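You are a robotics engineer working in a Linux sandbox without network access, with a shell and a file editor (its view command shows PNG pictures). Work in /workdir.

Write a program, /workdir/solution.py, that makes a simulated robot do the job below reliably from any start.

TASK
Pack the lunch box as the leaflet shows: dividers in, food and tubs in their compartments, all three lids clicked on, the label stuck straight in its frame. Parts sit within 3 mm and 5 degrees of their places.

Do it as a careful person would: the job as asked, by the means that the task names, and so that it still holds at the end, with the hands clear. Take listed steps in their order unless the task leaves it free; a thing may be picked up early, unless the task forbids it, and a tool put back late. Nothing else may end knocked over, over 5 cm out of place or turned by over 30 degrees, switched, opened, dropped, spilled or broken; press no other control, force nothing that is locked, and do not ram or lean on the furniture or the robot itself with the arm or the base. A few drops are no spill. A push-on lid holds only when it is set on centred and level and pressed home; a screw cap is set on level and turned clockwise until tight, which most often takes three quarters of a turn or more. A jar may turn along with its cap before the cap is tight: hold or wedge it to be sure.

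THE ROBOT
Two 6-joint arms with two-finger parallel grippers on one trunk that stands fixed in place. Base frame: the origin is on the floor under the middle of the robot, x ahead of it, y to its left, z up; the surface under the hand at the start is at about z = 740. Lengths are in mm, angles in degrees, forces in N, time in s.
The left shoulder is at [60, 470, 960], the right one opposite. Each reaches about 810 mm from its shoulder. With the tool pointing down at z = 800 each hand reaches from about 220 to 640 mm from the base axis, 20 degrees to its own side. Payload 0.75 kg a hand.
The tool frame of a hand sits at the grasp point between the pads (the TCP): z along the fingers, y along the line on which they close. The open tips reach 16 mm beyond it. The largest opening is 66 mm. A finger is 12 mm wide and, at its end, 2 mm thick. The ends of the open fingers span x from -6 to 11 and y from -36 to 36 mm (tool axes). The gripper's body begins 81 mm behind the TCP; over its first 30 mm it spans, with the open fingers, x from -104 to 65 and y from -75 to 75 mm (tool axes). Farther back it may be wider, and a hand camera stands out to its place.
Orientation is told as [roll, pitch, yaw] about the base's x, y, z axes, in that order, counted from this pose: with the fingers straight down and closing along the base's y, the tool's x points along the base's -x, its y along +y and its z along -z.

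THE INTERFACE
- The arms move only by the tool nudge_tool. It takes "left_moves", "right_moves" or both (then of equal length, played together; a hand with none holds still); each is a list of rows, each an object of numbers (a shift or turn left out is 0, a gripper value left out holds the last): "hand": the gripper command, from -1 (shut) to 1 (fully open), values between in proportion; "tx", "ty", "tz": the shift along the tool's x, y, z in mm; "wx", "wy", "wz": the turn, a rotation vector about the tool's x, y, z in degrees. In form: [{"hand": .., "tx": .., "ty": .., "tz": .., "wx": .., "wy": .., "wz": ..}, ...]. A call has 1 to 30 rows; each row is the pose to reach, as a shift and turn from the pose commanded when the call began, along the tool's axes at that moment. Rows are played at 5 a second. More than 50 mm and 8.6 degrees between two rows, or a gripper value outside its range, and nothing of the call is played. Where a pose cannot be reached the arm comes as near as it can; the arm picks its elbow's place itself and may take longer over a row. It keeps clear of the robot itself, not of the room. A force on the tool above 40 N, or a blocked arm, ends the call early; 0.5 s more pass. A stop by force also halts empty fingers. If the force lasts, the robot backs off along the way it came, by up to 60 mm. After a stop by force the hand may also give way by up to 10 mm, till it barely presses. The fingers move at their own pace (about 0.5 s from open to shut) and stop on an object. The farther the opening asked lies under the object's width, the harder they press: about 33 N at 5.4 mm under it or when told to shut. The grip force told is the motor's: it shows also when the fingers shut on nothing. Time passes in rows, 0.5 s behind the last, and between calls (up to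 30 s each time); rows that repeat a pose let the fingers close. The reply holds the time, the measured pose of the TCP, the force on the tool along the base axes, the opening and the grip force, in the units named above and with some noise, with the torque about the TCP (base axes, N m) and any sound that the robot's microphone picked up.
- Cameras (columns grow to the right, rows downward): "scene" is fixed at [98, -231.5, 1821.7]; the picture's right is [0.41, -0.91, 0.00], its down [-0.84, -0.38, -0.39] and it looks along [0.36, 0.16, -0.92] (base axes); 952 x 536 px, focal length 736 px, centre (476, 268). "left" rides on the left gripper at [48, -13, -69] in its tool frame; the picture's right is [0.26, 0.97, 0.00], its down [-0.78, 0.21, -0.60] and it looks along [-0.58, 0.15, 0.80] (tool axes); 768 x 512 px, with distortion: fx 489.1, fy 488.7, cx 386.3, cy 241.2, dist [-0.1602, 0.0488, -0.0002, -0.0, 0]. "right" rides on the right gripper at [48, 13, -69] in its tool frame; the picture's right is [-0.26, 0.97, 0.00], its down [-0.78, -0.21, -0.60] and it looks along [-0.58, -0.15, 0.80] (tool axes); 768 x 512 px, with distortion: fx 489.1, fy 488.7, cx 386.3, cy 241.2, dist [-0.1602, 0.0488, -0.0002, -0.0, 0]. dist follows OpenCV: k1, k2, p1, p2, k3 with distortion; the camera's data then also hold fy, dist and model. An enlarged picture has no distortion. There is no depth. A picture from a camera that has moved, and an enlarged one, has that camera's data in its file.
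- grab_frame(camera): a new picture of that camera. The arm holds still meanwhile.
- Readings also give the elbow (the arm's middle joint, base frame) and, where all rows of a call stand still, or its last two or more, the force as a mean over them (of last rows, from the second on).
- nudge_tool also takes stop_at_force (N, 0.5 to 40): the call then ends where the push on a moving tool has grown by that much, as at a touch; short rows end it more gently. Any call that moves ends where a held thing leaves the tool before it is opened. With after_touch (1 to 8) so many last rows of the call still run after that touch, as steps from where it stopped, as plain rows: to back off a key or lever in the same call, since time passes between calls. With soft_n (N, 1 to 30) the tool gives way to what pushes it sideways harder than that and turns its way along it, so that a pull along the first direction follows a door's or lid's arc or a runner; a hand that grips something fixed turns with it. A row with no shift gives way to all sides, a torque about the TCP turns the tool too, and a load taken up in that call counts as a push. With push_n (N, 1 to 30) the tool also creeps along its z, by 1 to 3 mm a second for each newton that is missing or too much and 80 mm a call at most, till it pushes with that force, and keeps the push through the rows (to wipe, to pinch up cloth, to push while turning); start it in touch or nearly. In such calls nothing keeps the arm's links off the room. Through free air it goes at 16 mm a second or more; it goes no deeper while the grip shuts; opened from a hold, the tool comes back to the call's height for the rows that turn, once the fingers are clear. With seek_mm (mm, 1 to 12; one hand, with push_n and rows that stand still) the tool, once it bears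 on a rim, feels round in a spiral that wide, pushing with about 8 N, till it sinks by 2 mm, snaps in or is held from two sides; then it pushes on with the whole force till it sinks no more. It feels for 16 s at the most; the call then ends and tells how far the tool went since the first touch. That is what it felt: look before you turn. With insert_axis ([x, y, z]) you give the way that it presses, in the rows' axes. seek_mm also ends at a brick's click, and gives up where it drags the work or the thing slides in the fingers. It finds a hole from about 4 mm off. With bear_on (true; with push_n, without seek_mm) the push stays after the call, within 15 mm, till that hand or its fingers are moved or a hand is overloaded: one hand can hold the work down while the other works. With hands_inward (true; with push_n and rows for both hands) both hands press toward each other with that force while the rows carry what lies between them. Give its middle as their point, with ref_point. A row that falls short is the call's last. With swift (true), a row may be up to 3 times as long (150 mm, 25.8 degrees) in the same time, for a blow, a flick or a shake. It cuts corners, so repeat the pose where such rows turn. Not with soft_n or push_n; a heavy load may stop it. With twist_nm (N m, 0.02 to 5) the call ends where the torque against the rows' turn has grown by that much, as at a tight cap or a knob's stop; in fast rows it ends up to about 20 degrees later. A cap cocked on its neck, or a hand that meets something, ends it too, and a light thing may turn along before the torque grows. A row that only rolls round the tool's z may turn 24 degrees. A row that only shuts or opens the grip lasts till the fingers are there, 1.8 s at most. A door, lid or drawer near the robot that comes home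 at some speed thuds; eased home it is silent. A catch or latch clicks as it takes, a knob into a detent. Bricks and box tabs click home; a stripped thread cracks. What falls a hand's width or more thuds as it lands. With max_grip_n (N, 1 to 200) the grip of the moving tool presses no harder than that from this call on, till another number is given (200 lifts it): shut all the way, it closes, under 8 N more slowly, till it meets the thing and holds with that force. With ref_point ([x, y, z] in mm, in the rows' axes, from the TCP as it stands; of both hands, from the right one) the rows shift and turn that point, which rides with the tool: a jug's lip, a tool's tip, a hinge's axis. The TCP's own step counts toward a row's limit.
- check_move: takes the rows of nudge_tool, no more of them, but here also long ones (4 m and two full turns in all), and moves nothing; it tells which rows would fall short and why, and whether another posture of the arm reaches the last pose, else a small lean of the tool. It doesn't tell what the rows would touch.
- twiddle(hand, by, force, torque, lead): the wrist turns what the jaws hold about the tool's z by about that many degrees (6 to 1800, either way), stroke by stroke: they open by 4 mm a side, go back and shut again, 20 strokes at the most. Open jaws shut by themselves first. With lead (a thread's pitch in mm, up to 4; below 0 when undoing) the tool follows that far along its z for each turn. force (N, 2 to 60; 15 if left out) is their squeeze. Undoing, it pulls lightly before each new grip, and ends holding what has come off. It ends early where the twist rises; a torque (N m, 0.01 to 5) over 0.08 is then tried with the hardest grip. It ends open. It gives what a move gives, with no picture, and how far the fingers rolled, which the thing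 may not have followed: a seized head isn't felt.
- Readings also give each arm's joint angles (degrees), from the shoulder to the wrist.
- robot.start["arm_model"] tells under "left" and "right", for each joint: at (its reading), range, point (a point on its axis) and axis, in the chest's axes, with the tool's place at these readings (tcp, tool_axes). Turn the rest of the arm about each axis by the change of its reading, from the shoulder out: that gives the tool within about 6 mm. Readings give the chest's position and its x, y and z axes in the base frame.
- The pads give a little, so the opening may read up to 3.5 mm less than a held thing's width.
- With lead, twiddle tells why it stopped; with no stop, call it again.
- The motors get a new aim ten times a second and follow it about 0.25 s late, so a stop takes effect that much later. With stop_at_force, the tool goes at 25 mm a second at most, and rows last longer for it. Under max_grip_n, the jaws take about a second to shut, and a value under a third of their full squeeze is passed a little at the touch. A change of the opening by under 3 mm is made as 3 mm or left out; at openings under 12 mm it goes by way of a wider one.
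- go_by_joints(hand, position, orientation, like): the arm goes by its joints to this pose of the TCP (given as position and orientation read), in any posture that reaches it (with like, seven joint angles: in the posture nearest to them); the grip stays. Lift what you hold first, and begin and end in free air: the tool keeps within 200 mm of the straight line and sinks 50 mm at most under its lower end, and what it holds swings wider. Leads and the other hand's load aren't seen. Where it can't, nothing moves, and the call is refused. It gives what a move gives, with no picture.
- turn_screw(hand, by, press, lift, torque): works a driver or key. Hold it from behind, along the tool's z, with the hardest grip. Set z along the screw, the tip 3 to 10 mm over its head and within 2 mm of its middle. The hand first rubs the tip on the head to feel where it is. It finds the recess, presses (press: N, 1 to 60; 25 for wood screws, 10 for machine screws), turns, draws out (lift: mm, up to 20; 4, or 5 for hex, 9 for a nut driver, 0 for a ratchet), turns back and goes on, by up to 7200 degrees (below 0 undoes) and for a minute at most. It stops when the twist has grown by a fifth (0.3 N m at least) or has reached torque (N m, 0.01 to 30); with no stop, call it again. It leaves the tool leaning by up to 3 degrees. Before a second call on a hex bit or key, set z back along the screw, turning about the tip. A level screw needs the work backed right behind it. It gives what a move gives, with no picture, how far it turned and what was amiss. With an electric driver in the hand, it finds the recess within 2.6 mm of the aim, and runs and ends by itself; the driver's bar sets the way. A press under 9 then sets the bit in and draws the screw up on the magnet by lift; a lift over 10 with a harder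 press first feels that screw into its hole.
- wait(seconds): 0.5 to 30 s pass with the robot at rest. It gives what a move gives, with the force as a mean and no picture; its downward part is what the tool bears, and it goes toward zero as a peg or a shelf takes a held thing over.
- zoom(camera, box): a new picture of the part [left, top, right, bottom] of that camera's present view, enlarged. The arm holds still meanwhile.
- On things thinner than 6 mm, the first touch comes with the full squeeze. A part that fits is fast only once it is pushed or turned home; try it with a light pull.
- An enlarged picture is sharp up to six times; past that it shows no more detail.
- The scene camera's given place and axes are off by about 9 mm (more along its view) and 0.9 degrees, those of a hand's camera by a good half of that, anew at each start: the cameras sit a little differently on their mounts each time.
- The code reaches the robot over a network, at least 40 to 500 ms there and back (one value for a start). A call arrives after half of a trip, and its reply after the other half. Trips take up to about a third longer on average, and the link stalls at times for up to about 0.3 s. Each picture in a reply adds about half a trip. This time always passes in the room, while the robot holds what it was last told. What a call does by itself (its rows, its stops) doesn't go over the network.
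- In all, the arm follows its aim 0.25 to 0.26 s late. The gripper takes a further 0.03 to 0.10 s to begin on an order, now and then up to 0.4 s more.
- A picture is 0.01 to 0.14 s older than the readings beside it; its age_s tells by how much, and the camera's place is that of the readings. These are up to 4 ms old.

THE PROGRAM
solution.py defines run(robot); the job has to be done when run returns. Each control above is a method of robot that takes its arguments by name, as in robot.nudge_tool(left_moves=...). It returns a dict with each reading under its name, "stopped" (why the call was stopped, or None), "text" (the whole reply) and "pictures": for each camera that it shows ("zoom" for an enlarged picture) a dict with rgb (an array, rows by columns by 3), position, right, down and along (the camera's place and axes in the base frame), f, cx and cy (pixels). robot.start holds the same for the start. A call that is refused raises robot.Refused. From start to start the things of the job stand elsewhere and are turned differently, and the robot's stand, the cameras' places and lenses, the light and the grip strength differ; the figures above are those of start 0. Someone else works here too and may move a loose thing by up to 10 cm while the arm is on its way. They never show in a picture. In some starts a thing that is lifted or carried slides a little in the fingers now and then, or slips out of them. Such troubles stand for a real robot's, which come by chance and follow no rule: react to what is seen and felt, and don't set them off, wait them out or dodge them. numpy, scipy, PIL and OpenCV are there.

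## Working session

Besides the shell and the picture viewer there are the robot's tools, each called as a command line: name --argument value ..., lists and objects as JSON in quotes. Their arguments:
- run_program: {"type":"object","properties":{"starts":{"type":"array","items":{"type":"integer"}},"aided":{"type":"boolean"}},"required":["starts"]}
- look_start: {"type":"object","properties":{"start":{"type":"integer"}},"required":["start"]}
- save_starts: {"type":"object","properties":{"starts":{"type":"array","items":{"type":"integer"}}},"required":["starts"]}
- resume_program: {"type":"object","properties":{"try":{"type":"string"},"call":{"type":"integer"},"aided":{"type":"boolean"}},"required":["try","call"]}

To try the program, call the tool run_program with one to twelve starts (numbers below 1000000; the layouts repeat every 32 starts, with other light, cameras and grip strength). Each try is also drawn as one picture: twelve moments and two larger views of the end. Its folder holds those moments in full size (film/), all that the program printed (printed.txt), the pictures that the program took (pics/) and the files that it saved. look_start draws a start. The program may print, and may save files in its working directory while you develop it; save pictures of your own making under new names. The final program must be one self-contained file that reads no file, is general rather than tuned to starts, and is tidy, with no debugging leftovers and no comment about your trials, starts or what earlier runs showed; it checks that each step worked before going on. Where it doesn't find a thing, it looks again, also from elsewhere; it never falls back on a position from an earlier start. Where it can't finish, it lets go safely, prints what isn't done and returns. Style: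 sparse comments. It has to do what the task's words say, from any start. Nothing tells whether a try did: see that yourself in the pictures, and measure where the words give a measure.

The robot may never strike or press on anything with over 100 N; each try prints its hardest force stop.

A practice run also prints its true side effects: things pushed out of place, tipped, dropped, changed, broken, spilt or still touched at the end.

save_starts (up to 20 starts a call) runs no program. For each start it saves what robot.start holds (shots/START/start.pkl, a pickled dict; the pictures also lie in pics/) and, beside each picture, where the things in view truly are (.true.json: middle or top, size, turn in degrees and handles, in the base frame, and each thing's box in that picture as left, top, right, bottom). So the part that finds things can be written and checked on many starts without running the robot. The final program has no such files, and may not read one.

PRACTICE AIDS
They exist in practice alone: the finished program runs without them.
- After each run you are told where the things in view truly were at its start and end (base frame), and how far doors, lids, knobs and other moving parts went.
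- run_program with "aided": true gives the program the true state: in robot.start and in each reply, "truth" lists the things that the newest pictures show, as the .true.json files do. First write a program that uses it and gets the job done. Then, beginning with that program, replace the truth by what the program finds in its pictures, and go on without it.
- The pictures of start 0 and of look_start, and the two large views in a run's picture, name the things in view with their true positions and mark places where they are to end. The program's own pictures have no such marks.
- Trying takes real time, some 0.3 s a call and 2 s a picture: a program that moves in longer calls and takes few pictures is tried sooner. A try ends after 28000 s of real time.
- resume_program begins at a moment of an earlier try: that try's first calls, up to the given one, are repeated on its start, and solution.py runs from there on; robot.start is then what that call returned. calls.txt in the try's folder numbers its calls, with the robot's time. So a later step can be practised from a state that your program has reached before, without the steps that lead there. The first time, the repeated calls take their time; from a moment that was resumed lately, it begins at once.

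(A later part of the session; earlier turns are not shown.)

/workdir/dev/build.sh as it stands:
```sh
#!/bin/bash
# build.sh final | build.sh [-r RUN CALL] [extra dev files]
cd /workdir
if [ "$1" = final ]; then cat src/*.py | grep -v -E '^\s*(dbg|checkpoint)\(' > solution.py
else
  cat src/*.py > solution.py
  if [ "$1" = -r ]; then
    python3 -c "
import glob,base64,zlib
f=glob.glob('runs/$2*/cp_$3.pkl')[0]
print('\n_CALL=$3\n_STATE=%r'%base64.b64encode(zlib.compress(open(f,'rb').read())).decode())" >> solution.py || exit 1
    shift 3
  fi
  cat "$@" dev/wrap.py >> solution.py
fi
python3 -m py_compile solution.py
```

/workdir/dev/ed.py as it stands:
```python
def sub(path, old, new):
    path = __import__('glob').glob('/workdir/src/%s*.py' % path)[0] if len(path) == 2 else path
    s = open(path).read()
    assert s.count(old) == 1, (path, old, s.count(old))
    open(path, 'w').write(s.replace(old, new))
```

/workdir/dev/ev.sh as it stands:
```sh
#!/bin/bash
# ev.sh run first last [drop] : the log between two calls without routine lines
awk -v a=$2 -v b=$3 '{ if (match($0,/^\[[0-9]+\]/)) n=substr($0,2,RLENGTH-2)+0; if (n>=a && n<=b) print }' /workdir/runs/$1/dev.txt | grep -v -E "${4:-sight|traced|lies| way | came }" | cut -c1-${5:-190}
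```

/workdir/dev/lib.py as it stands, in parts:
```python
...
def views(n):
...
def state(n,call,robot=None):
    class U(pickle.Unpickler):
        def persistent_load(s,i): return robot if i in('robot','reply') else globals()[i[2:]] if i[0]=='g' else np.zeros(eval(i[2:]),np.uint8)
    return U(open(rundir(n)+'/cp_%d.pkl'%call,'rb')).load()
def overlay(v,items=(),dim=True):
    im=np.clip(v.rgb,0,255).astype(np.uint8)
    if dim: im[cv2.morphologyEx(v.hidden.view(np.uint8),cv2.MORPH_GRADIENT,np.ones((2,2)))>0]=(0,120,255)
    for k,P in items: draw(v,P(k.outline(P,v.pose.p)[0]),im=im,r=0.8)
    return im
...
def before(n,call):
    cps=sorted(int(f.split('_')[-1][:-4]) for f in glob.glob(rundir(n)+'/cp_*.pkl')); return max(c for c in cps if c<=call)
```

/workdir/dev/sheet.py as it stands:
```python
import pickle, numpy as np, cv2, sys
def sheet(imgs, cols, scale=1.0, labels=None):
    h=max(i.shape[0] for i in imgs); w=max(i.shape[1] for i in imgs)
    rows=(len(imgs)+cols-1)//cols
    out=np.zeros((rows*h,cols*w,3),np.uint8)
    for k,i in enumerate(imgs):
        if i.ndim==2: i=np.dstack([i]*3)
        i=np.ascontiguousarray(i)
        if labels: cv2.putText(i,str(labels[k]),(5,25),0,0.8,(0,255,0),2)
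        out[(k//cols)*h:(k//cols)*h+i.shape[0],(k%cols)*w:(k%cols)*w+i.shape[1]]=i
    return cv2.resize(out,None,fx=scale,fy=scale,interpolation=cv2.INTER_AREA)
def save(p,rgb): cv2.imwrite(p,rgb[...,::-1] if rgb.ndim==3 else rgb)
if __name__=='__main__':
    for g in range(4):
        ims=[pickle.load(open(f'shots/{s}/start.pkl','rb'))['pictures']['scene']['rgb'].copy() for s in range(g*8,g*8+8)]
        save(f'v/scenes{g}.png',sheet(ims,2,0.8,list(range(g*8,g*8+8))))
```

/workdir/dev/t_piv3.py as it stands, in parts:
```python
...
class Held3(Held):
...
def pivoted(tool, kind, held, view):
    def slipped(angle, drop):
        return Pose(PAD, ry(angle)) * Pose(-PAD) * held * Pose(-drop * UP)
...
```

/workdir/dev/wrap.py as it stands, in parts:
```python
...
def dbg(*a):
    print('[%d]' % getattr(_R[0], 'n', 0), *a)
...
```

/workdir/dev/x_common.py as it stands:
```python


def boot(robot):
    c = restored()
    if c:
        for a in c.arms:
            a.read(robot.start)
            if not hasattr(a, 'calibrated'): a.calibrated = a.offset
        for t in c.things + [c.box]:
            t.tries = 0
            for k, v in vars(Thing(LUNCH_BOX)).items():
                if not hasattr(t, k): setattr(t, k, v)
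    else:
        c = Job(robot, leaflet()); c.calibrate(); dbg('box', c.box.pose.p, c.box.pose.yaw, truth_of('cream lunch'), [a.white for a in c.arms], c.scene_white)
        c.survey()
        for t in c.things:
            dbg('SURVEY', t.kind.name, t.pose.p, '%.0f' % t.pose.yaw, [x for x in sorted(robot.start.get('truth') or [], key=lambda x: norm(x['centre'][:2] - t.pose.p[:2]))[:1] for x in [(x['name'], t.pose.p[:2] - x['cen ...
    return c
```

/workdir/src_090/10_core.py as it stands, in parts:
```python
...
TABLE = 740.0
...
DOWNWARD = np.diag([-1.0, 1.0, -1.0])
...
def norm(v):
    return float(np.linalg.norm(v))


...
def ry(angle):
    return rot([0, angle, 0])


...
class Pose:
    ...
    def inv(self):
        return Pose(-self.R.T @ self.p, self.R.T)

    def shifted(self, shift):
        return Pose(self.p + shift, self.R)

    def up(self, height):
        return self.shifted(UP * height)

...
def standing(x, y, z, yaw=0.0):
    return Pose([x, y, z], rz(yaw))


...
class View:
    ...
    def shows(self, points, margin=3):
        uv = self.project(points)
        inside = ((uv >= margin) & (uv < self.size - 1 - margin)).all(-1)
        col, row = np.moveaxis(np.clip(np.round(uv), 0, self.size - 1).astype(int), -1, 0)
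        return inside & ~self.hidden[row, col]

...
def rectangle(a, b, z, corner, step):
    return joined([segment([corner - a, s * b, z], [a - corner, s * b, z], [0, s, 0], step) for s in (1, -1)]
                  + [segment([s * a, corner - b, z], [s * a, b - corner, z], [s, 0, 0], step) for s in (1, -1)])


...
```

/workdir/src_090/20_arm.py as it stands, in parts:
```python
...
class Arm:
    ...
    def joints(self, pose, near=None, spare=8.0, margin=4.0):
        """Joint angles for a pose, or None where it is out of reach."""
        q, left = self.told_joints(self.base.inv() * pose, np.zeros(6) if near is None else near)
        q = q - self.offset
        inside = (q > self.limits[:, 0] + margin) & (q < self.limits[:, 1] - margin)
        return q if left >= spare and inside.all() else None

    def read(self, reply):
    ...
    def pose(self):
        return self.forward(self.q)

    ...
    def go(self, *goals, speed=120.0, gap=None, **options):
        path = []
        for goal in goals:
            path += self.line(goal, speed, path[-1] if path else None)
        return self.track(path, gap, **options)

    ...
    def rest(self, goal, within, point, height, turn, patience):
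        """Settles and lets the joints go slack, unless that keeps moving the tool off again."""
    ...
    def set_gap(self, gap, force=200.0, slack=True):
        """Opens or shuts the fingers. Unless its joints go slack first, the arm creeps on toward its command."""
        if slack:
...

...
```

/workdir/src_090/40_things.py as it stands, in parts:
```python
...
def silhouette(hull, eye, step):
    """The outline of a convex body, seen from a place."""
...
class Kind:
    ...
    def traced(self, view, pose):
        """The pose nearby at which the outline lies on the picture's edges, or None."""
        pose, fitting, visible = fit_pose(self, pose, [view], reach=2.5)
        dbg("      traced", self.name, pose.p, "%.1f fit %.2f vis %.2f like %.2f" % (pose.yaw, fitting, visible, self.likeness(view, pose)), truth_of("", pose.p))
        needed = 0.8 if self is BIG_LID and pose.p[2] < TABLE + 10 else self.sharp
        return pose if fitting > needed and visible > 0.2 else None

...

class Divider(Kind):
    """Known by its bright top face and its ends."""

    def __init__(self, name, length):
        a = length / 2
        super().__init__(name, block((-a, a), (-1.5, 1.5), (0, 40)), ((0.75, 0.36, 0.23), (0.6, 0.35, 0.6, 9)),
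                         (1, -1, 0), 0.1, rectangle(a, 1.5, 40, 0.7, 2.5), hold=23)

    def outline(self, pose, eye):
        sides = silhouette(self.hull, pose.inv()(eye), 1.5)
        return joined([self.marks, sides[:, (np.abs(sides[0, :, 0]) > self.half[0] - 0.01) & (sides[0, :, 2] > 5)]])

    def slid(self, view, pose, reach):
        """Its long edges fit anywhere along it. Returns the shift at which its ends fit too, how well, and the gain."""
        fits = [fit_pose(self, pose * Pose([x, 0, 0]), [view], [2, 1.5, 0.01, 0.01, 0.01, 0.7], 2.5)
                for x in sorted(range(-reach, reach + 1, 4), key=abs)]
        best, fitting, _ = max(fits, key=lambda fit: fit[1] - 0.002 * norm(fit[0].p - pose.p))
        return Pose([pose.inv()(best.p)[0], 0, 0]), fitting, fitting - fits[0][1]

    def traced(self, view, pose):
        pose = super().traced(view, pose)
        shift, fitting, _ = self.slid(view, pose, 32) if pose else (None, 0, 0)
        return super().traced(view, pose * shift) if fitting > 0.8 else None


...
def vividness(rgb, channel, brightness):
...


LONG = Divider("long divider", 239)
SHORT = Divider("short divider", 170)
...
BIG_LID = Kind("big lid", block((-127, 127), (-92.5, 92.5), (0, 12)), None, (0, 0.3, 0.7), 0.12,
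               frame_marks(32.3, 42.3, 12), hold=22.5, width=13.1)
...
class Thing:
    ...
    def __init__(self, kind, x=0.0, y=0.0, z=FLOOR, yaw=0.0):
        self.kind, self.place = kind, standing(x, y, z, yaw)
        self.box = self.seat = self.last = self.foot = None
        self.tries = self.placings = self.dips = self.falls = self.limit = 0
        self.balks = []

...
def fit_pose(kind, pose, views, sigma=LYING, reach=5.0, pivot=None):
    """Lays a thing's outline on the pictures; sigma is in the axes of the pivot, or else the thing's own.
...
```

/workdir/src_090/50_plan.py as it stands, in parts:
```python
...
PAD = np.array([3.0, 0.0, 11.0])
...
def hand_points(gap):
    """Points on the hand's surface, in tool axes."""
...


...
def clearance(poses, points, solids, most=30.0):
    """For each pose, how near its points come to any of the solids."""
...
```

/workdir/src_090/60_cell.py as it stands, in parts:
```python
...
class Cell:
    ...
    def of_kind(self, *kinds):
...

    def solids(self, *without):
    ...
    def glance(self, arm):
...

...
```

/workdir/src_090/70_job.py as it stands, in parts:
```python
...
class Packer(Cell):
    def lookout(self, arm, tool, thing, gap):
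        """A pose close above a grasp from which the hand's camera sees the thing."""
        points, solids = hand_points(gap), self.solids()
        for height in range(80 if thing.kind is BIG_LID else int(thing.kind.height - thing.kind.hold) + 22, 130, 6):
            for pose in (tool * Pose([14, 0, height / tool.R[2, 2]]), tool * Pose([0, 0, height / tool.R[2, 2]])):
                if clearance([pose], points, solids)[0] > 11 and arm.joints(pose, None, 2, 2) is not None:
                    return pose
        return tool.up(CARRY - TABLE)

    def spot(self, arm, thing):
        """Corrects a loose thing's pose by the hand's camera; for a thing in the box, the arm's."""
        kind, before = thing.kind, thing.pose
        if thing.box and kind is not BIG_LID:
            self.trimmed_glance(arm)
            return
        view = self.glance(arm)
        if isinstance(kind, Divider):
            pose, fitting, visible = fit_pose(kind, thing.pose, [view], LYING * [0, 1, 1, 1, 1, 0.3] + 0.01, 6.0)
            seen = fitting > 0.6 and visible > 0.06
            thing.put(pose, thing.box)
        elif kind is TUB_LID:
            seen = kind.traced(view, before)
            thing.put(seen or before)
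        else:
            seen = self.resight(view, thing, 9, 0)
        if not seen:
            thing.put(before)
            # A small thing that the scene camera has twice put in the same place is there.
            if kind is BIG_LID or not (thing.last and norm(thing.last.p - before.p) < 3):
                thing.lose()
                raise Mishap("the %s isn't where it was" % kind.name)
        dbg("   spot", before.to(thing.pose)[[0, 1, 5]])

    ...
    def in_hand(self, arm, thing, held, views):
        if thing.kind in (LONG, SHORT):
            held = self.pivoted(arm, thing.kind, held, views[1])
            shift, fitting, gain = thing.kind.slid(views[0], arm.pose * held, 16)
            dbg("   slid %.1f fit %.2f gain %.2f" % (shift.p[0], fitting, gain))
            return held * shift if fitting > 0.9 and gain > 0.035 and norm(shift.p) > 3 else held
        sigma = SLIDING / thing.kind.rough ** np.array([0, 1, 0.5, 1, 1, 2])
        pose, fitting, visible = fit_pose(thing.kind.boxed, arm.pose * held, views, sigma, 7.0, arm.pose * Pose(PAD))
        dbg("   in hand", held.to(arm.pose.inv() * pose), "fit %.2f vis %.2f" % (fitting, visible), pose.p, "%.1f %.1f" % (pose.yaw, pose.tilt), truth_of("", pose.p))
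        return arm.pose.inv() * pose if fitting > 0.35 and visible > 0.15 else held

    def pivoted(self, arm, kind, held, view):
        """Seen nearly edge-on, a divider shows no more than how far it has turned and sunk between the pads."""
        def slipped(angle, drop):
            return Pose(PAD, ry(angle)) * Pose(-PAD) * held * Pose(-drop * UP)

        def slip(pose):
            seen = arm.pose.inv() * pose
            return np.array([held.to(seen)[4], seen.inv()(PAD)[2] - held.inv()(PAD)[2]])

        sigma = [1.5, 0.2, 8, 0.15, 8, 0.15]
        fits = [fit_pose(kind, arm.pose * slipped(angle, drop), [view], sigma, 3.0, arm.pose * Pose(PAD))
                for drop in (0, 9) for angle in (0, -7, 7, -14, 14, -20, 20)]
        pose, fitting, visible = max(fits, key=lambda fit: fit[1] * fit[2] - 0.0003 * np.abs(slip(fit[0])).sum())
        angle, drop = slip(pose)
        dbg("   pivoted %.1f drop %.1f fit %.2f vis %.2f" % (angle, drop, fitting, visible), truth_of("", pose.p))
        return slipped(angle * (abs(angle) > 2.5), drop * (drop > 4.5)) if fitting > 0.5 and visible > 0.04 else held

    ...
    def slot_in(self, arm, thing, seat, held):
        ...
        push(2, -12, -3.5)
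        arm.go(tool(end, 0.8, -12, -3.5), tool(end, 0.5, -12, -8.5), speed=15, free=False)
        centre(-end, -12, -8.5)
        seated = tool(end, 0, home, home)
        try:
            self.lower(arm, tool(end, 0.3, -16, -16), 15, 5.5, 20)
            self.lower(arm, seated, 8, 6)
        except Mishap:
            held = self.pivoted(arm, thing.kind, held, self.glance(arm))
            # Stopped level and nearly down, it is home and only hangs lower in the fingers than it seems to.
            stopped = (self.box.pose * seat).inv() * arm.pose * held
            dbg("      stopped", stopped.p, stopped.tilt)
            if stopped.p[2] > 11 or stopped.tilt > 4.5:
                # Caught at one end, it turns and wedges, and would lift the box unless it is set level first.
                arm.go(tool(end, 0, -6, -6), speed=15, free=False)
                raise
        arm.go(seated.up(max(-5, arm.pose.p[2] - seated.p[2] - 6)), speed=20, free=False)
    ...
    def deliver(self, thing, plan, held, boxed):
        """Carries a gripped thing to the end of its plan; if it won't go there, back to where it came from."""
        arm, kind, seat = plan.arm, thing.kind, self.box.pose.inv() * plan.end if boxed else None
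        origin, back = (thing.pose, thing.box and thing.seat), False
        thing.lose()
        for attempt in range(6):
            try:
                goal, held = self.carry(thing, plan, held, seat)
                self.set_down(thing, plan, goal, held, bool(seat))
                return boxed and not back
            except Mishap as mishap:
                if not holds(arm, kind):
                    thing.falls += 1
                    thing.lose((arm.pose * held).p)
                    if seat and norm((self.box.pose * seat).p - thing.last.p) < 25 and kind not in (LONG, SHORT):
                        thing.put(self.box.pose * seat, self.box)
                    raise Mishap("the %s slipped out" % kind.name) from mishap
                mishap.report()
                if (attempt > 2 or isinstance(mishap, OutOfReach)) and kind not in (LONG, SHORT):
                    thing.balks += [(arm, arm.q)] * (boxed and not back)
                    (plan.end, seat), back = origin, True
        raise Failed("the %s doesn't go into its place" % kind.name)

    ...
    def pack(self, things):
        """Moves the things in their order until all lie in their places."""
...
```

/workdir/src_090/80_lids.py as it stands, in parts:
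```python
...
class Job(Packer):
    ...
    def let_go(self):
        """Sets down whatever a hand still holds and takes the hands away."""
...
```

```bash
cd /workdir && python3 - <<'E'
exec(open('dev/ed.py').read())
sub('40','''class Divider(Kind):
    """Known by its bright top face and its ends."""
''','''class Gripped(Kind):
    """A divider seen from the hand that holds it: its top may be in shadow, and its foot mirrors the ground."""

    def outline(self, pose, eye):
        edges = silhouette(self.hull, pose.inv()(eye), 1.5)
        return edges[:, edges[0, :, 2] > 5]

    def image(self, rgb, brightness):
        return vividness(rgb, 1, brightness) / 0.3


class Divider(Kind):
    """Known by its bright top face and its ends."""
''')
sub('40','''rectangle(a, 1.5, 40, 0.7, 2.5), hold=23)
''','''rectangle(a, 1.5, 40, 0.7, 2.5), hold=23)
        self.gripped = Gripped(name, self.hull)
''')
sub('40','self.box = self.seat = self.last = self.foot = None','self.box = self.seat = self.last = self.foot = self.grip = None')
sub('70','held = self.pivoted(arm, thing.kind, held, views[1])','held = self.pivoted(arm, thing.kind, thing.grip, views[1]) or held')
sub('70','held = self.pivoted(arm, thing.kind, held, self.glance(arm))','held = self.pivoted(arm, thing.kind, held, self.glance(arm)) or held')
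sub('70','''fits = [fit_pose(kind, arm.pose * slipped(angle, drop), [view], sigma, 3.0, arm.pose * Pose(PAD))
                for drop in (0, 9) for angle in (0, -7, 7, -14, 14, -20, 20)]''','''fits = [fit_pose(kind.gripped, arm.pose * slipped(angle, drop), [view], sigma, 3.0, arm.pose * Pose(PAD))
                for drop in (0, 9) for angle in sorted(range(-28, 29, 7), key=abs)]''')
sub('70','if fitting > 0.5 and visible > 0.04 else held','if fitting > 0.25 and visible > 0.04 else None')
sub('70','''        origin, back = (thing.pose, thing.box and thing.seat), False
''','''        origin, back, thing.grip = (thing.pose, thing.box and thing.seat), False, held
''')
sub('70','for attempt in range(6):\n            try:\n                goal, held','for attempt in range(8):\n            try:\n                goal, held')
E
dev/ev.sh 090_start329 749 775 "xxx" | head -20; python3 - <<'E'
exec(open('/workdir/dev/lib.py').read())
V=views('090_start329'); print([k for k in V if 745<k<790])
E
grep -h "traced big lid" runs/0{72,73,75,76,80,90}*/dev.txt | awk '{for(i=1;i<=NF;i++) if($i=="vis") v=$(i+1); else if ($i=="fit") f=$(i+1); print v, f}' | sort -n | uniq -c | head -50 | tr '\n' ';'
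```

```text
[749]       sight box [370.18 -99.54 740.  ] -98.6 score 1 fit 1.00 vis 1.00 [([375.0, -99.0, 765.0], 81.0, 0)]
[749]    lies long divider 0.92 0 0 [ 0.22 -0.03] ('true', array([0., 0., 0.]), 0, 0)
[749]    lies short divider 0.92 0 0 [-0.04 -0.28] ('true', array([ 0.1, -0.2,  0. ]), 0, 0)
[749]    lies short divider 0.94 0 0 [-0.06 -0.38] ('true', array([ 0.1, -0.8,  0. ]), 0, 0)
[749]       traced croquette [425.27 -27.   744.  ] -98.4 fit 1.00 vis 0.78 like 0.93 [([430.0, -26.0, 759.0], -99.0, 0)]
[749]    lies croquette True [0.99 0.07] 0.2 ('true', array([ 0.4, -0.3,  0.8]), 0, 0)
[749]       traced rib [ 413.61 -107.82  744.  ] -97.6 fit 0.93 vis 0.85 like 0.98 [([418.0, -107.0, 758.0], -98.0, 0)]
[749]    lies rib True [1.65 0.69] 1.1 ('true', array([ 1.3,  0.2, -0.4]), 1, 0)
[749]       traced chicken bite [ 422.98 -168.25  744.  ] 0.0 fit 1.00 vis 0.69 like 0.95 [([427.0, -167.0, 758.0], -15.0, 0)]
[749]    lies chicken bite True [-1.51  1.24] 0.0 ('true', array([-2.3,  0.5,  0.5]), 84, 0)
[749]       traced chicken bite [ 415.98 -207.73  744.  ] 0.0 fit 0.98 vis 0.74 like 0.93 [([420.0, -208.0, 758.0], -27.0, 0)]
[749]    lies chicken bite True [-0.43  0.25] -15.0 ('true', array([ 0.3, -0.1,  0.5]), 72, 0)
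[749]       traced chicken bite [ 382.06 -183.97  744.  ] -0.0 fit 1.03 vis 0.82 like 0.94 [([387.0, -183.0, 758.0], -136.0, 0)]
[749]    lies chicken bite True [ 0.68 -0.85] 60.0 ('true', array([ 0.2, -0.6,  0.5]), -37, 0)
[749]       traced rice roll [319.16  -8.92 744.  ] 0.0 fit 0.96 vis 0.86 like 0.97 [([324.0, -8.0, 755.0], -108.0, 0)]
[749]    lies rice roll True [-0.93 -0.56] -90.0 ('true', array([-1.1, -0.9,  0. ]), -9, 0)
[749]       traced rice roll [359.81 -16.17 744.  ] 0.0 fit 1.00 vis 0.81 like 0.91 [([364.0, -16.0, 755.0], -91.0, 0)]
[749]    lies rice roll True [0.13 0.72] -75.0 ('true', array([ 0.7, -0.1,  0. ]), 8, 0)
[749]       traced closed tub [328.54 -92.24 744.  ] 0.0 fit 0.99 vis 0.86 like 1.00 [([333.0, -92.0, 759.0], 12.0, 0)]
[749]    lies closed tub True [-0.96  1.24] 60.0 ('true', array([-0.5,  0.9, 11.5]), -65, 0)
[749, 751, 753, 755, 757, 758, 759, 761, 763, 765, 766, 767, 769, 771, 773, 774, 775, 777, 779, 781, 782, 783, 785, 787, 789]
      8 0.17 1.00;      5 0.18 0.98;     13 0.18 1.00;      2 0.24 1.00;      1 0.28 1.00;      1 0.32 1.00;      1 0.33 0.90;      1 0.35 1.00;      1 0.39 1.00;      1 0.40 0.98;      1 0.43 0.99;      1 0.43 1.00;      1 0.45 0.99;      1 0.45 1.00;      1 0.46 0.99;      2 0.47 1.00;      1 0.50 1.00;      1 0.53 0.98;      1 0.54 0.99;      2 0.54 1.00;      1 0.55 0.89;      2 0.55 1.00;      1 0.56 0.99;      1 0.56 1.00;      3 0.57 0.99;      1 0.57 1.00;      2 0.59 1.00;      1 0.60 0.99;      2 0.60 1.00;      1 0.62 1.00;      1 0.63 1.00;      1 0.64 1.00;      1 0.65 0.70;      2 0.65 1.00;      4 0.66 1.00;      1 0.67 1.00;      3 0.68 1.00;      2 0.70 1.00;      1 0.71 0.99;      2 0.71 1.00;      1 0.72 0.99;      1 0.73 0.99;      1 0.74 0.99;      1 0.76 1.00;      1 0.79 1.00;      1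 0.83 1.00;      1 1.00 0.98;      3 1.00 0.99;    220 1.00 1.00;
```

```bash
cd /workdir && grep -n "big lid" runs/090_start329/dev.txt | sed -n 1,12p | cut -c1-200; python3 - <<'E'
exec(open('/workdir/dev/lib.py').read())
V=views('090_start329'); ks=[k for k in V if 750<k<790 and 'right' in V[k].name or 750<k<790 and 'left' in V[k].name][:2]; print(ks)
st=state('090_start329',749); lid=st.of_kind(BIG_LID)[0]
save('v/a.png',sheet([overlay(V[k],[(BIG_LID,lid.pose)]) for k in ks],2,0.8,ks))
E
```

```text
24:[63]       traced big lid [ 358.58 -441.66  740.  ] -94.5 fit 1.00 vis 1.00 like 1.00 [([554.0, -478.0, 815.0], -62.0, 0)]
39:[63] SURVEY big lid [ 358.58 -441.66  740.  ] -94 [('lunch box label', array([-195.42,   36.34]))]
729:[751]       traced big lid [ 358.58 -441.85  740.  ] -94.4 fit 1.00 vis 1.00 like 1.00 [([554.0, -478.0, 815.0], -62.0, 0)]
730:[751] big lid right boxed cost 7.9 lean 0 [370.18 -99.54 781.5 ] [-10.24  17.16 131.95   1.99  29.51  -3.53] [ 43.56  26.18 102.7    1.72  49.51  54.76]
732:[753]       traced big lid [ 358.49 -441.1   740.  ] -93.5 fit 1.00 vis 0.18 like 1.00 [([554.0, -478.0, 815.0], -62.0, 0)]
733:[753]    mishap the big lid isn't where it was
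757:[758]       traced big lid [ 358.61 -441.63  740.  ] -94.4 fit 1.00 vis 1.00 like 1.00 [([554.0, -478.0, 815.0], -62.0, 0)]
758:[759]       traced big lid [ 358.58 -441.85  740.  ] -94.4 fit 1.00 vis 1.00 like 1.00 [([554.0, -478.0, 815.0], -62.0, 0)]
759:[759] big lid right boxed cost 7.9 lean 0 [370.18 -99.55 781.5 ] [-10.24  17.16 131.95   1.99  29.51  -3.53] [ 43.56  26.18 102.7    1.72  49.51  54.75]
761:[761]       traced big lid [ 356.99 -440.92  740.  ] -93.6 fit 0.98 vis 0.18 like 1.00 [([554.0, -478.0, 815.0], -62.0, 0)]
762:[761]    mishap the big lid isn't where it was
786:[766]       traced big lid [ 358.61 -441.63  740.  ] -94.4 fit 1.00 vis 1.00 like 1.00 [([554.0, -478.0, 815.0], -62.0, 0)]
[753, 761]
```

View /workdir/v/a.png

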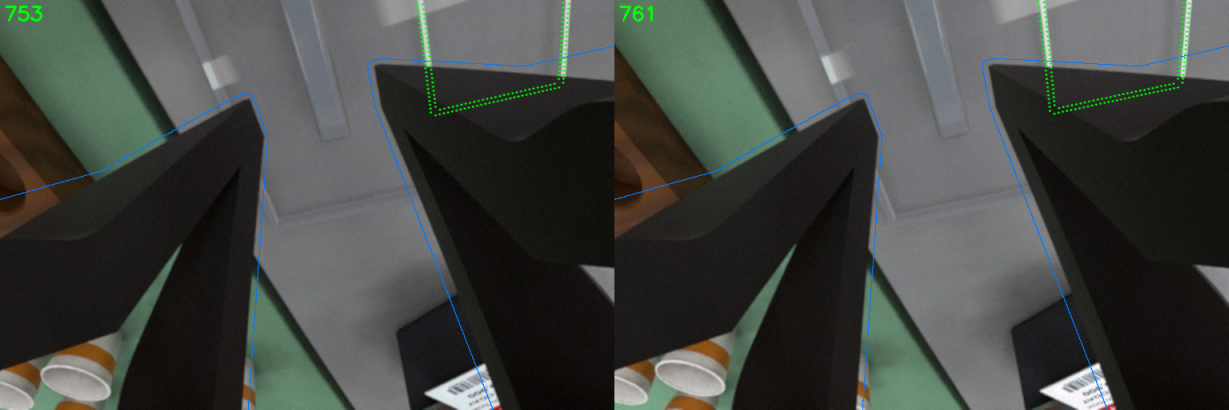

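```bash
cd /workdir && python3 - <<'E'
exec(open('/workdir/dev/lib.py').read())
V=views('090_start329'); st=state('090_start329',749)
v=V[753]
for arm in st.arms:
    print(arm.side)
    for yaw in (0,180):
      for pitch in (-30,-20,-10,0,10,20,30):
        row=[]
        for dx,h in ((14,80),(0,80),(30,80),(45,80),(60,80),(30,110),(45,110)):
            lid=standing(400,0,TABLE,yaw)
            tool=standing(400,0,TABLE)*standing(78,0,22.5,90)*Pose(R=ry(pitch)@DOWNWARD)*Pose(-PAD)
            if yaw: tool=standing(400,0,TABLE)*standing(-78,0,22.5,90)*Pose(R=ry(pitch)@DOWNWARD)*Pose(-PAD)
            p=tool*Pose([dx,0,h/tool.R[2,2]])
            w=copy.copy(v); w.pose=p*arm.mount
            if arm.side=='left': w.hidden=v.hidden[:,::-1].copy()
            P=lid(BIG_LID.marks[0]); s=w.shows(P); cross=np.abs(BIG_LID.marks[1][:,1])>0.5
            row.append('%.2f/%.2f'%(s.mean(),s[cross].mean()))
        print(yaw,pitch,*row)
E
```

```text
right
0 -30 0.38/0.38 0.33/0.50 0.26/0.00 0.26/0.04 0.34/0.50 0.38/0.23 0.32/0.00
0 -20 0.25/0.07 0.37/0.49 0.22/0.00 0.20/0.01 0.33/0.50 0.27/0.00 0.27/0.00
0 -10 0.19/0.00 0.30/0.32 0.18/0.00 0.18/0.00 0.32/0.50 0.24/0.00 0.23/0.00
0 0 0.17/0.00 0.22/0.10 0.17/0.00 0.17/0.00 0.32/0.50 0.22/0.00 0.21/0.00
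0 10 0.16/0.00 0.16/0.00 0.17/0.00 0.18/0.02 0.32/0.50 0.21/0.00 0.21/0.00
0 20 0.17/0.00 0.16/0.00 0.18/0.00 0.20/0.07 0.32/0.50 0.22/0.00 0.22/0.00
0 30 0.18/0.00 0.17/0.00 0.19/0.00 0.25/0.15 0.33/0.50 0.24/0.00 0.24/0.00
180 -30 0.70/0.47 0.74/0.58 0.59/0.50 0.46/0.51 0.38/0.56 0.78/0.53 0.69/0.53
180 -20 0.61/0.38 0.62/0.32 0.55/0.50 0.45/0.52 0.40/0.57 0.68/0.51 0.57/0.53
180 -10 0.56/0.36 0.47/0.04 0.52/0.50 0.45/0.53 0.41/0.58 0.59/0.50 0.53/0.53
180 0 0.54/0.36 0.45/0.02 0.50/0.50 0.45/0.53 0.41/0.58 0.57/0.50 0.53/0.55
180 10 0.54/0.38 0.44/0.04 0.50/0.50 0.44/0.53 0.41/0.58 0.56/0.50 0.53/0.54
180 20 0.56/0.42 0.46/0.08 0.49/0.50 0.43/0.53 0.42/0.58 0.56/0.50 0.53/0.54
180 30 0.59/0.47 0.50/0.14 0.49/0.50 0.43/0.53 0.42/0.58 0.58/0.50 0.57/0.54
left
0 -30 0.74/0.53 0.83/0.71 0.58/0.50 0.43/0.50 0.30/0.51 0.68/0.50 0.53/0.50
0 -20 0.67/0.50 0.67/0.42 0.54/0.50 0.41/0.50 0.31/0.52 0.62/0.50 0.49/0.50
0 -10 0.63/0.48 0.54/0.17 0.51/0.50 0.39/0.50 0.32/0.53 0.58/0.50 0.46/0.50
0 0 0.61/0.48 0.52/0.15 0.50/0.50 0.39/0.50 0.33/0.53 0.56/0.50 0.45/0.50
0 10 0.60/0.50 0.50/0.17 0.49/0.50 0.38/0.50 0.34/0.53 0.54/0.50 0.45/0.50
0 20 0.59/0.50 0.53/0.22 0.49/0.50 0.38/0.50 0.32/0.53 0.54/0.50 0.45/0.50
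0 30 0.59/0.50 0.57/0.27 0.48/0.50 0.37/0.50 0.32/0.53 0.55/0.50 0.45/0.50
180 -30 0.33/0.17 0.40/0.50 0.28/0.00 0.35/0.32 0.29/0.50 0.33/0.01 0.33/0.07
180 -20 0.24/0.00 0.34/0.34 0.22/0.00 0.30/0.26 0.29/0.50 0.27/0.00 0.27/0.03
180 -10 0.20/0.00 0.25/0.13 0.20/0.00 0.27/0.24 0.29/0.50 0.24/0.00 0.24/0.03
180 0 0.19/0.00 0.19/0.00 0.19/0.00 0.27/0.24 0.29/0.50 0.22/0.00 0.23/0.03
180 10 0.18/0.00 0.18/0.00 0.18/0.00 0.28/0.27 0.29/0.50 0.22/0.00 0.24/0.06
180 20 0.18/0.00 0.18/0.00 0.19/0.00 0.31/0.35 0.29/0.50 0.23/0.00 0.27/0.12
180 30 0.20/0.00 0.19/0.00 0.21/0.00 0.37/0.44 0.29/0.50 0.24/0.00 0.31/0.19
```

```bash
cd /workdir && python3 - <<'E'
exec(open('/workdir/dev/lib.py').read())
V=views('090_start329'); st=state('090_start329',749)
v=V[753]
opts=[(60,0),(14,30),(30,30),(14,50),(30,50),(0,50),(14,78),(40,40),(-15,0),(-30,0)]
print(opts)
for arm in st.arms:
    print(arm.side)
    for x in (78,-78):
      for pitch in (-30,-10,0,10,30):
        row=[]
        for dx,dy in opts:
            lid=standing(400,0,TABLE,0)
            tool=lid*standing(x,0,22.5,90)*Pose(R=ry(pitch)@DOWNWARD)*Pose(-PAD)
            p=(tool*Pose([dx,0,80/tool.R[2,2]])).shifted(np.array([-np.sign(x)*dy,0,0]))
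            w=copy.copy(v); w.pose=p*arm.mount
            if arm.side=='left': w.hidden=v.hidden[:,::-1].copy()
            P=lid(BIG_LID.marks[0]); s=w.shows(P); cross=np.abs(BIG_LID.marks[1][:,1])>0.5
            row.append('%.2f/%.2f'%(s.mean(),s[cross].mean()))
        print('%3d %3d'%(x,pitch),*row)
E
```

```text
[(60, 0), (14, 30), (30, 30), (14, 50), (30, 50), (0, 50), (14, 78), (40, 40), (-15, 0), (-30, 0)]
right
 78 -30 0.34/0.50 0.37/0.14 0.41/0.02 0.42/0.18 0.49/0.18 0.43/0.50 0.55/0.41 0.55/0.31 0.10/0.18 0.00/0.00
 78 -10 0.32/0.50 0.29/0.01 0.34/0.03 0.39/0.17 0.46/0.19 0.34/0.17 0.51/0.41 0.50/0.25 0.29/0.50 0.04/0.08
 78   0 0.32/0.50 0.26/0.01 0.33/0.03 0.39/0.18 0.46/0.20 0.34/0.16 0.51/0.41 0.49/0.25 0.31/0.50 0.12/0.25
 78  10 0.32/0.50 0.27/0.02 0.33/0.04 0.39/0.19 0.46/0.20 0.34/0.16 0.51/0.41 0.51/0.30 0.32/0.49 0.17/0.34
 78  30 0.33/0.50 0.29/0.01 0.39/0.03 0.41/0.18 0.50/0.26 0.35/0.16 0.54/0.41 0.58/0.44 0.33/0.49 0.16/0.31
-78 -30 0.38/0.56 0.66/0.37 0.78/0.71 0.61/0.38 0.79/0.80 0.58/0.50 0.55/0.41 0.77/0.82 0.59/0.50 0.45/0.50
-78 -10 0.41/0.58 0.57/0.27 0.74/0.71 0.55/0.34 0.73/0.75 0.50/0.32 0.51/0.41 0.75/0.84 0.61/0.50 0.50/0.50
-78   0 0.41/0.58 0.56/0.28 0.74/0.71 0.54/0.34 0.73/0.76 0.48/0.31 0.51/0.41 0.75/0.84 0.58/0.42 0.51/0.50
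-78  10 0.41/0.58 0.57/0.31 0.74/0.72 0.55/0.34 0.74/0.79 0.48/0.30 0.51/0.41 0.74/0.84 0.54/0.32 0.53/0.50
-78  30 0.42/0.58 0.62/0.41 0.73/0.72 0.59/0.41 0.79/0.88 0.49/0.29 0.54/0.41 0.74/0.84 0.56/0.34 0.54/0.50
left
 78 -30 0.30/0.51 0.72/0.47 0.75/0.65 0.68/0.47 0.80/0.82 0.63/0.47 0.62/0.49 0.74/0.77 0.64/0.50 0.50/0.50
 78 -10 0.32/0.53 0.63/0.37 0.72/0.67 0.60/0.39 0.78/0.84 0.51/0.27 0.50/0.47 0.72/0.79 0.66/0.50 0.54/0.50
 78   0 0.33/0.53 0.62/0.38 0.72/0.68 0.59/0.39 0.77/0.84 0.50/0.25 0.46/0.49 0.72/0.79 0.59/0.37 0.55/0.50
 78  10 0.34/0.53 0.64/0.42 0.71/0.68 0.59/0.42 0.77/0.84 0.50/0.25 0.46/0.49 0.72/0.79 0.55/0.27 0.57/0.50
 78  30 0.32/0.53 0.69/0.53 0.71/0.67 0.66/0.53 0.76/0.84 0.51/0.24 0.50/0.51 0.71/0.79 0.58/0.28 0.58/0.50
-78 -30 0.29/0.50 0.40/0.09 0.47/0.10 0.49/0.25 0.60/0.43 0.47/0.45 0.62/0.49 0.69/0.64 0.25/0.47 0.00/0.00
-78 -10 0.29/0.50 0.36/0.08 0.43/0.11 0.45/0.25 0.54/0.36 0.39/0.24 0.50/0.47 0.63/0.57 0.34/0.50 0.19/0.37
-78   0 0.29/0.50 0.37/0.09 0.43/0.11 0.45/0.25 0.54/0.38 0.39/0.24 0.46/0.49 0.63/0.58 0.33/0.42 0.26/0.50
-78  10 0.29/0.50 0.37/0.09 0.43/0.12 0.45/0.25 0.56/0.42 0.40/0.24 0.46/0.49 0.65/0.62 0.29/0.33 0.28/0.50
-78  30 0.29/0.50 0.39/0.09 0.49/0.22 0.47/0.25 0.62/0.55 0.41/0.24 0.50/0.51 0.69/0.71 0.30/0.34 0.27/0.50
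```

```bash
cd /workdir && python3 - <<'E'
exec(open('dev/ed.py').read())
sub('40','return pose if fitting > needed and visible > 0.2 else None','return pose if fitting > needed and visible > (0.14 if self is BIG_LID else 0.2) else None')
sub('70','''        points, solids = hand_points(gap), self.solids()
        for height in range(80 if thing.kind is BIG_LID else int(thing.kind.height - thing.kind.hold) + 22, 130, 6):
            for pose in (tool * Pose([14, 0, height / tool.R[2, 2]]), tool * Pose([0, 0, height / tool.R[2, 2]])):
''','''        points, solids = hand_points(gap), self.solids()
        lowest, shifts = int(thing.kind.height - thing.kind.hold) + 22, [(14, 0), (0, 0)]
        if thing.kind is BIG_LID:
            lowest, shifts = 80, [(40, 40 * np.sign(tool.inv()(thing.pose.p)[1]))] + shifts
        for height in range(lowest, 130, 6):
            for pose in (tool * Pose([*shift, height / tool.R[2, 2]]) for shift in shifts):
''')
sub('70','''            # A small thing that the scene camera has twice put in the same place is there.
            if kind is BIG_LID or not (thing.last and norm(thing.last.p - before.p) < 3):''','''            # A thing that the scene camera keeps putting in the same place is there.
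            if kind is BIG_LID and thing.tries < 4 or not (thing.last and norm(thing.last.p - before.p) < 3):''')
E
cat > dev/x_piv.py <<'E'

_take = Packer.take
_rng = [None]
def _slipped_take(self, thing, plan):
    if not isinstance(thing.kind, Divider) or thing.tries > 1:
        return _take(self, thing, plan)
    if _rng[0] is None: _rng[0] = np.random.default_rng(int(abs(self.box.pose.p[0] * 1000)))
    held = _take(self, thing, plan)
    arm = plan.arm
    # regrip tilted and higher, while the program believes the first grip
    angle, drop = _rng[0].choice([-1, 1]) * _rng[0].uniform(12, 23), _rng[0].uniform(3, 10)
    tool = arm.pose
    for part in (1, -1, 0.6, -0.6, 0):
        seat = thing.pose * Pose(thing.pose.inv()(tool(PAD)))
        new = (seat * Pose(R=ry(angle * part)) * seat.inv() * tool).up(drop)
        if arm.joints(new, arm.q, 2, 2) is not None and abs(180 - new.tilt) < 42 and clearance([new], hand_points(14), self.solids(thing) + self.leaflet)[0] > 1: break
    dbg('FAKE', thing.kind.name, '%.1f %.1f' % (angle * part, drop))
    arm.set_gap(14)
    arm.go(new, speed=30); arm.rest(new, 1.5, PAD, 1.2, 1.2, 3)
    arm.set_gap(0, 200, slack=False)
    arm.go(arm.pose.up(55), speed=60)
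    return held
Packer.take = _slipped_take

def run(robot):
    c = boot(robot)
    try:
        c.pack(c.of_kind(LONG, SHORT))
        print('DONE')
    except (Failed, robot.Refused) as reason:
        print('FAILED', reason); _tb.print_exc(file=_sys.stdout); c.let_go()
E
dev/build.sh dev/x_common.py dev/x_piv.py
```

```text
(no output)
```

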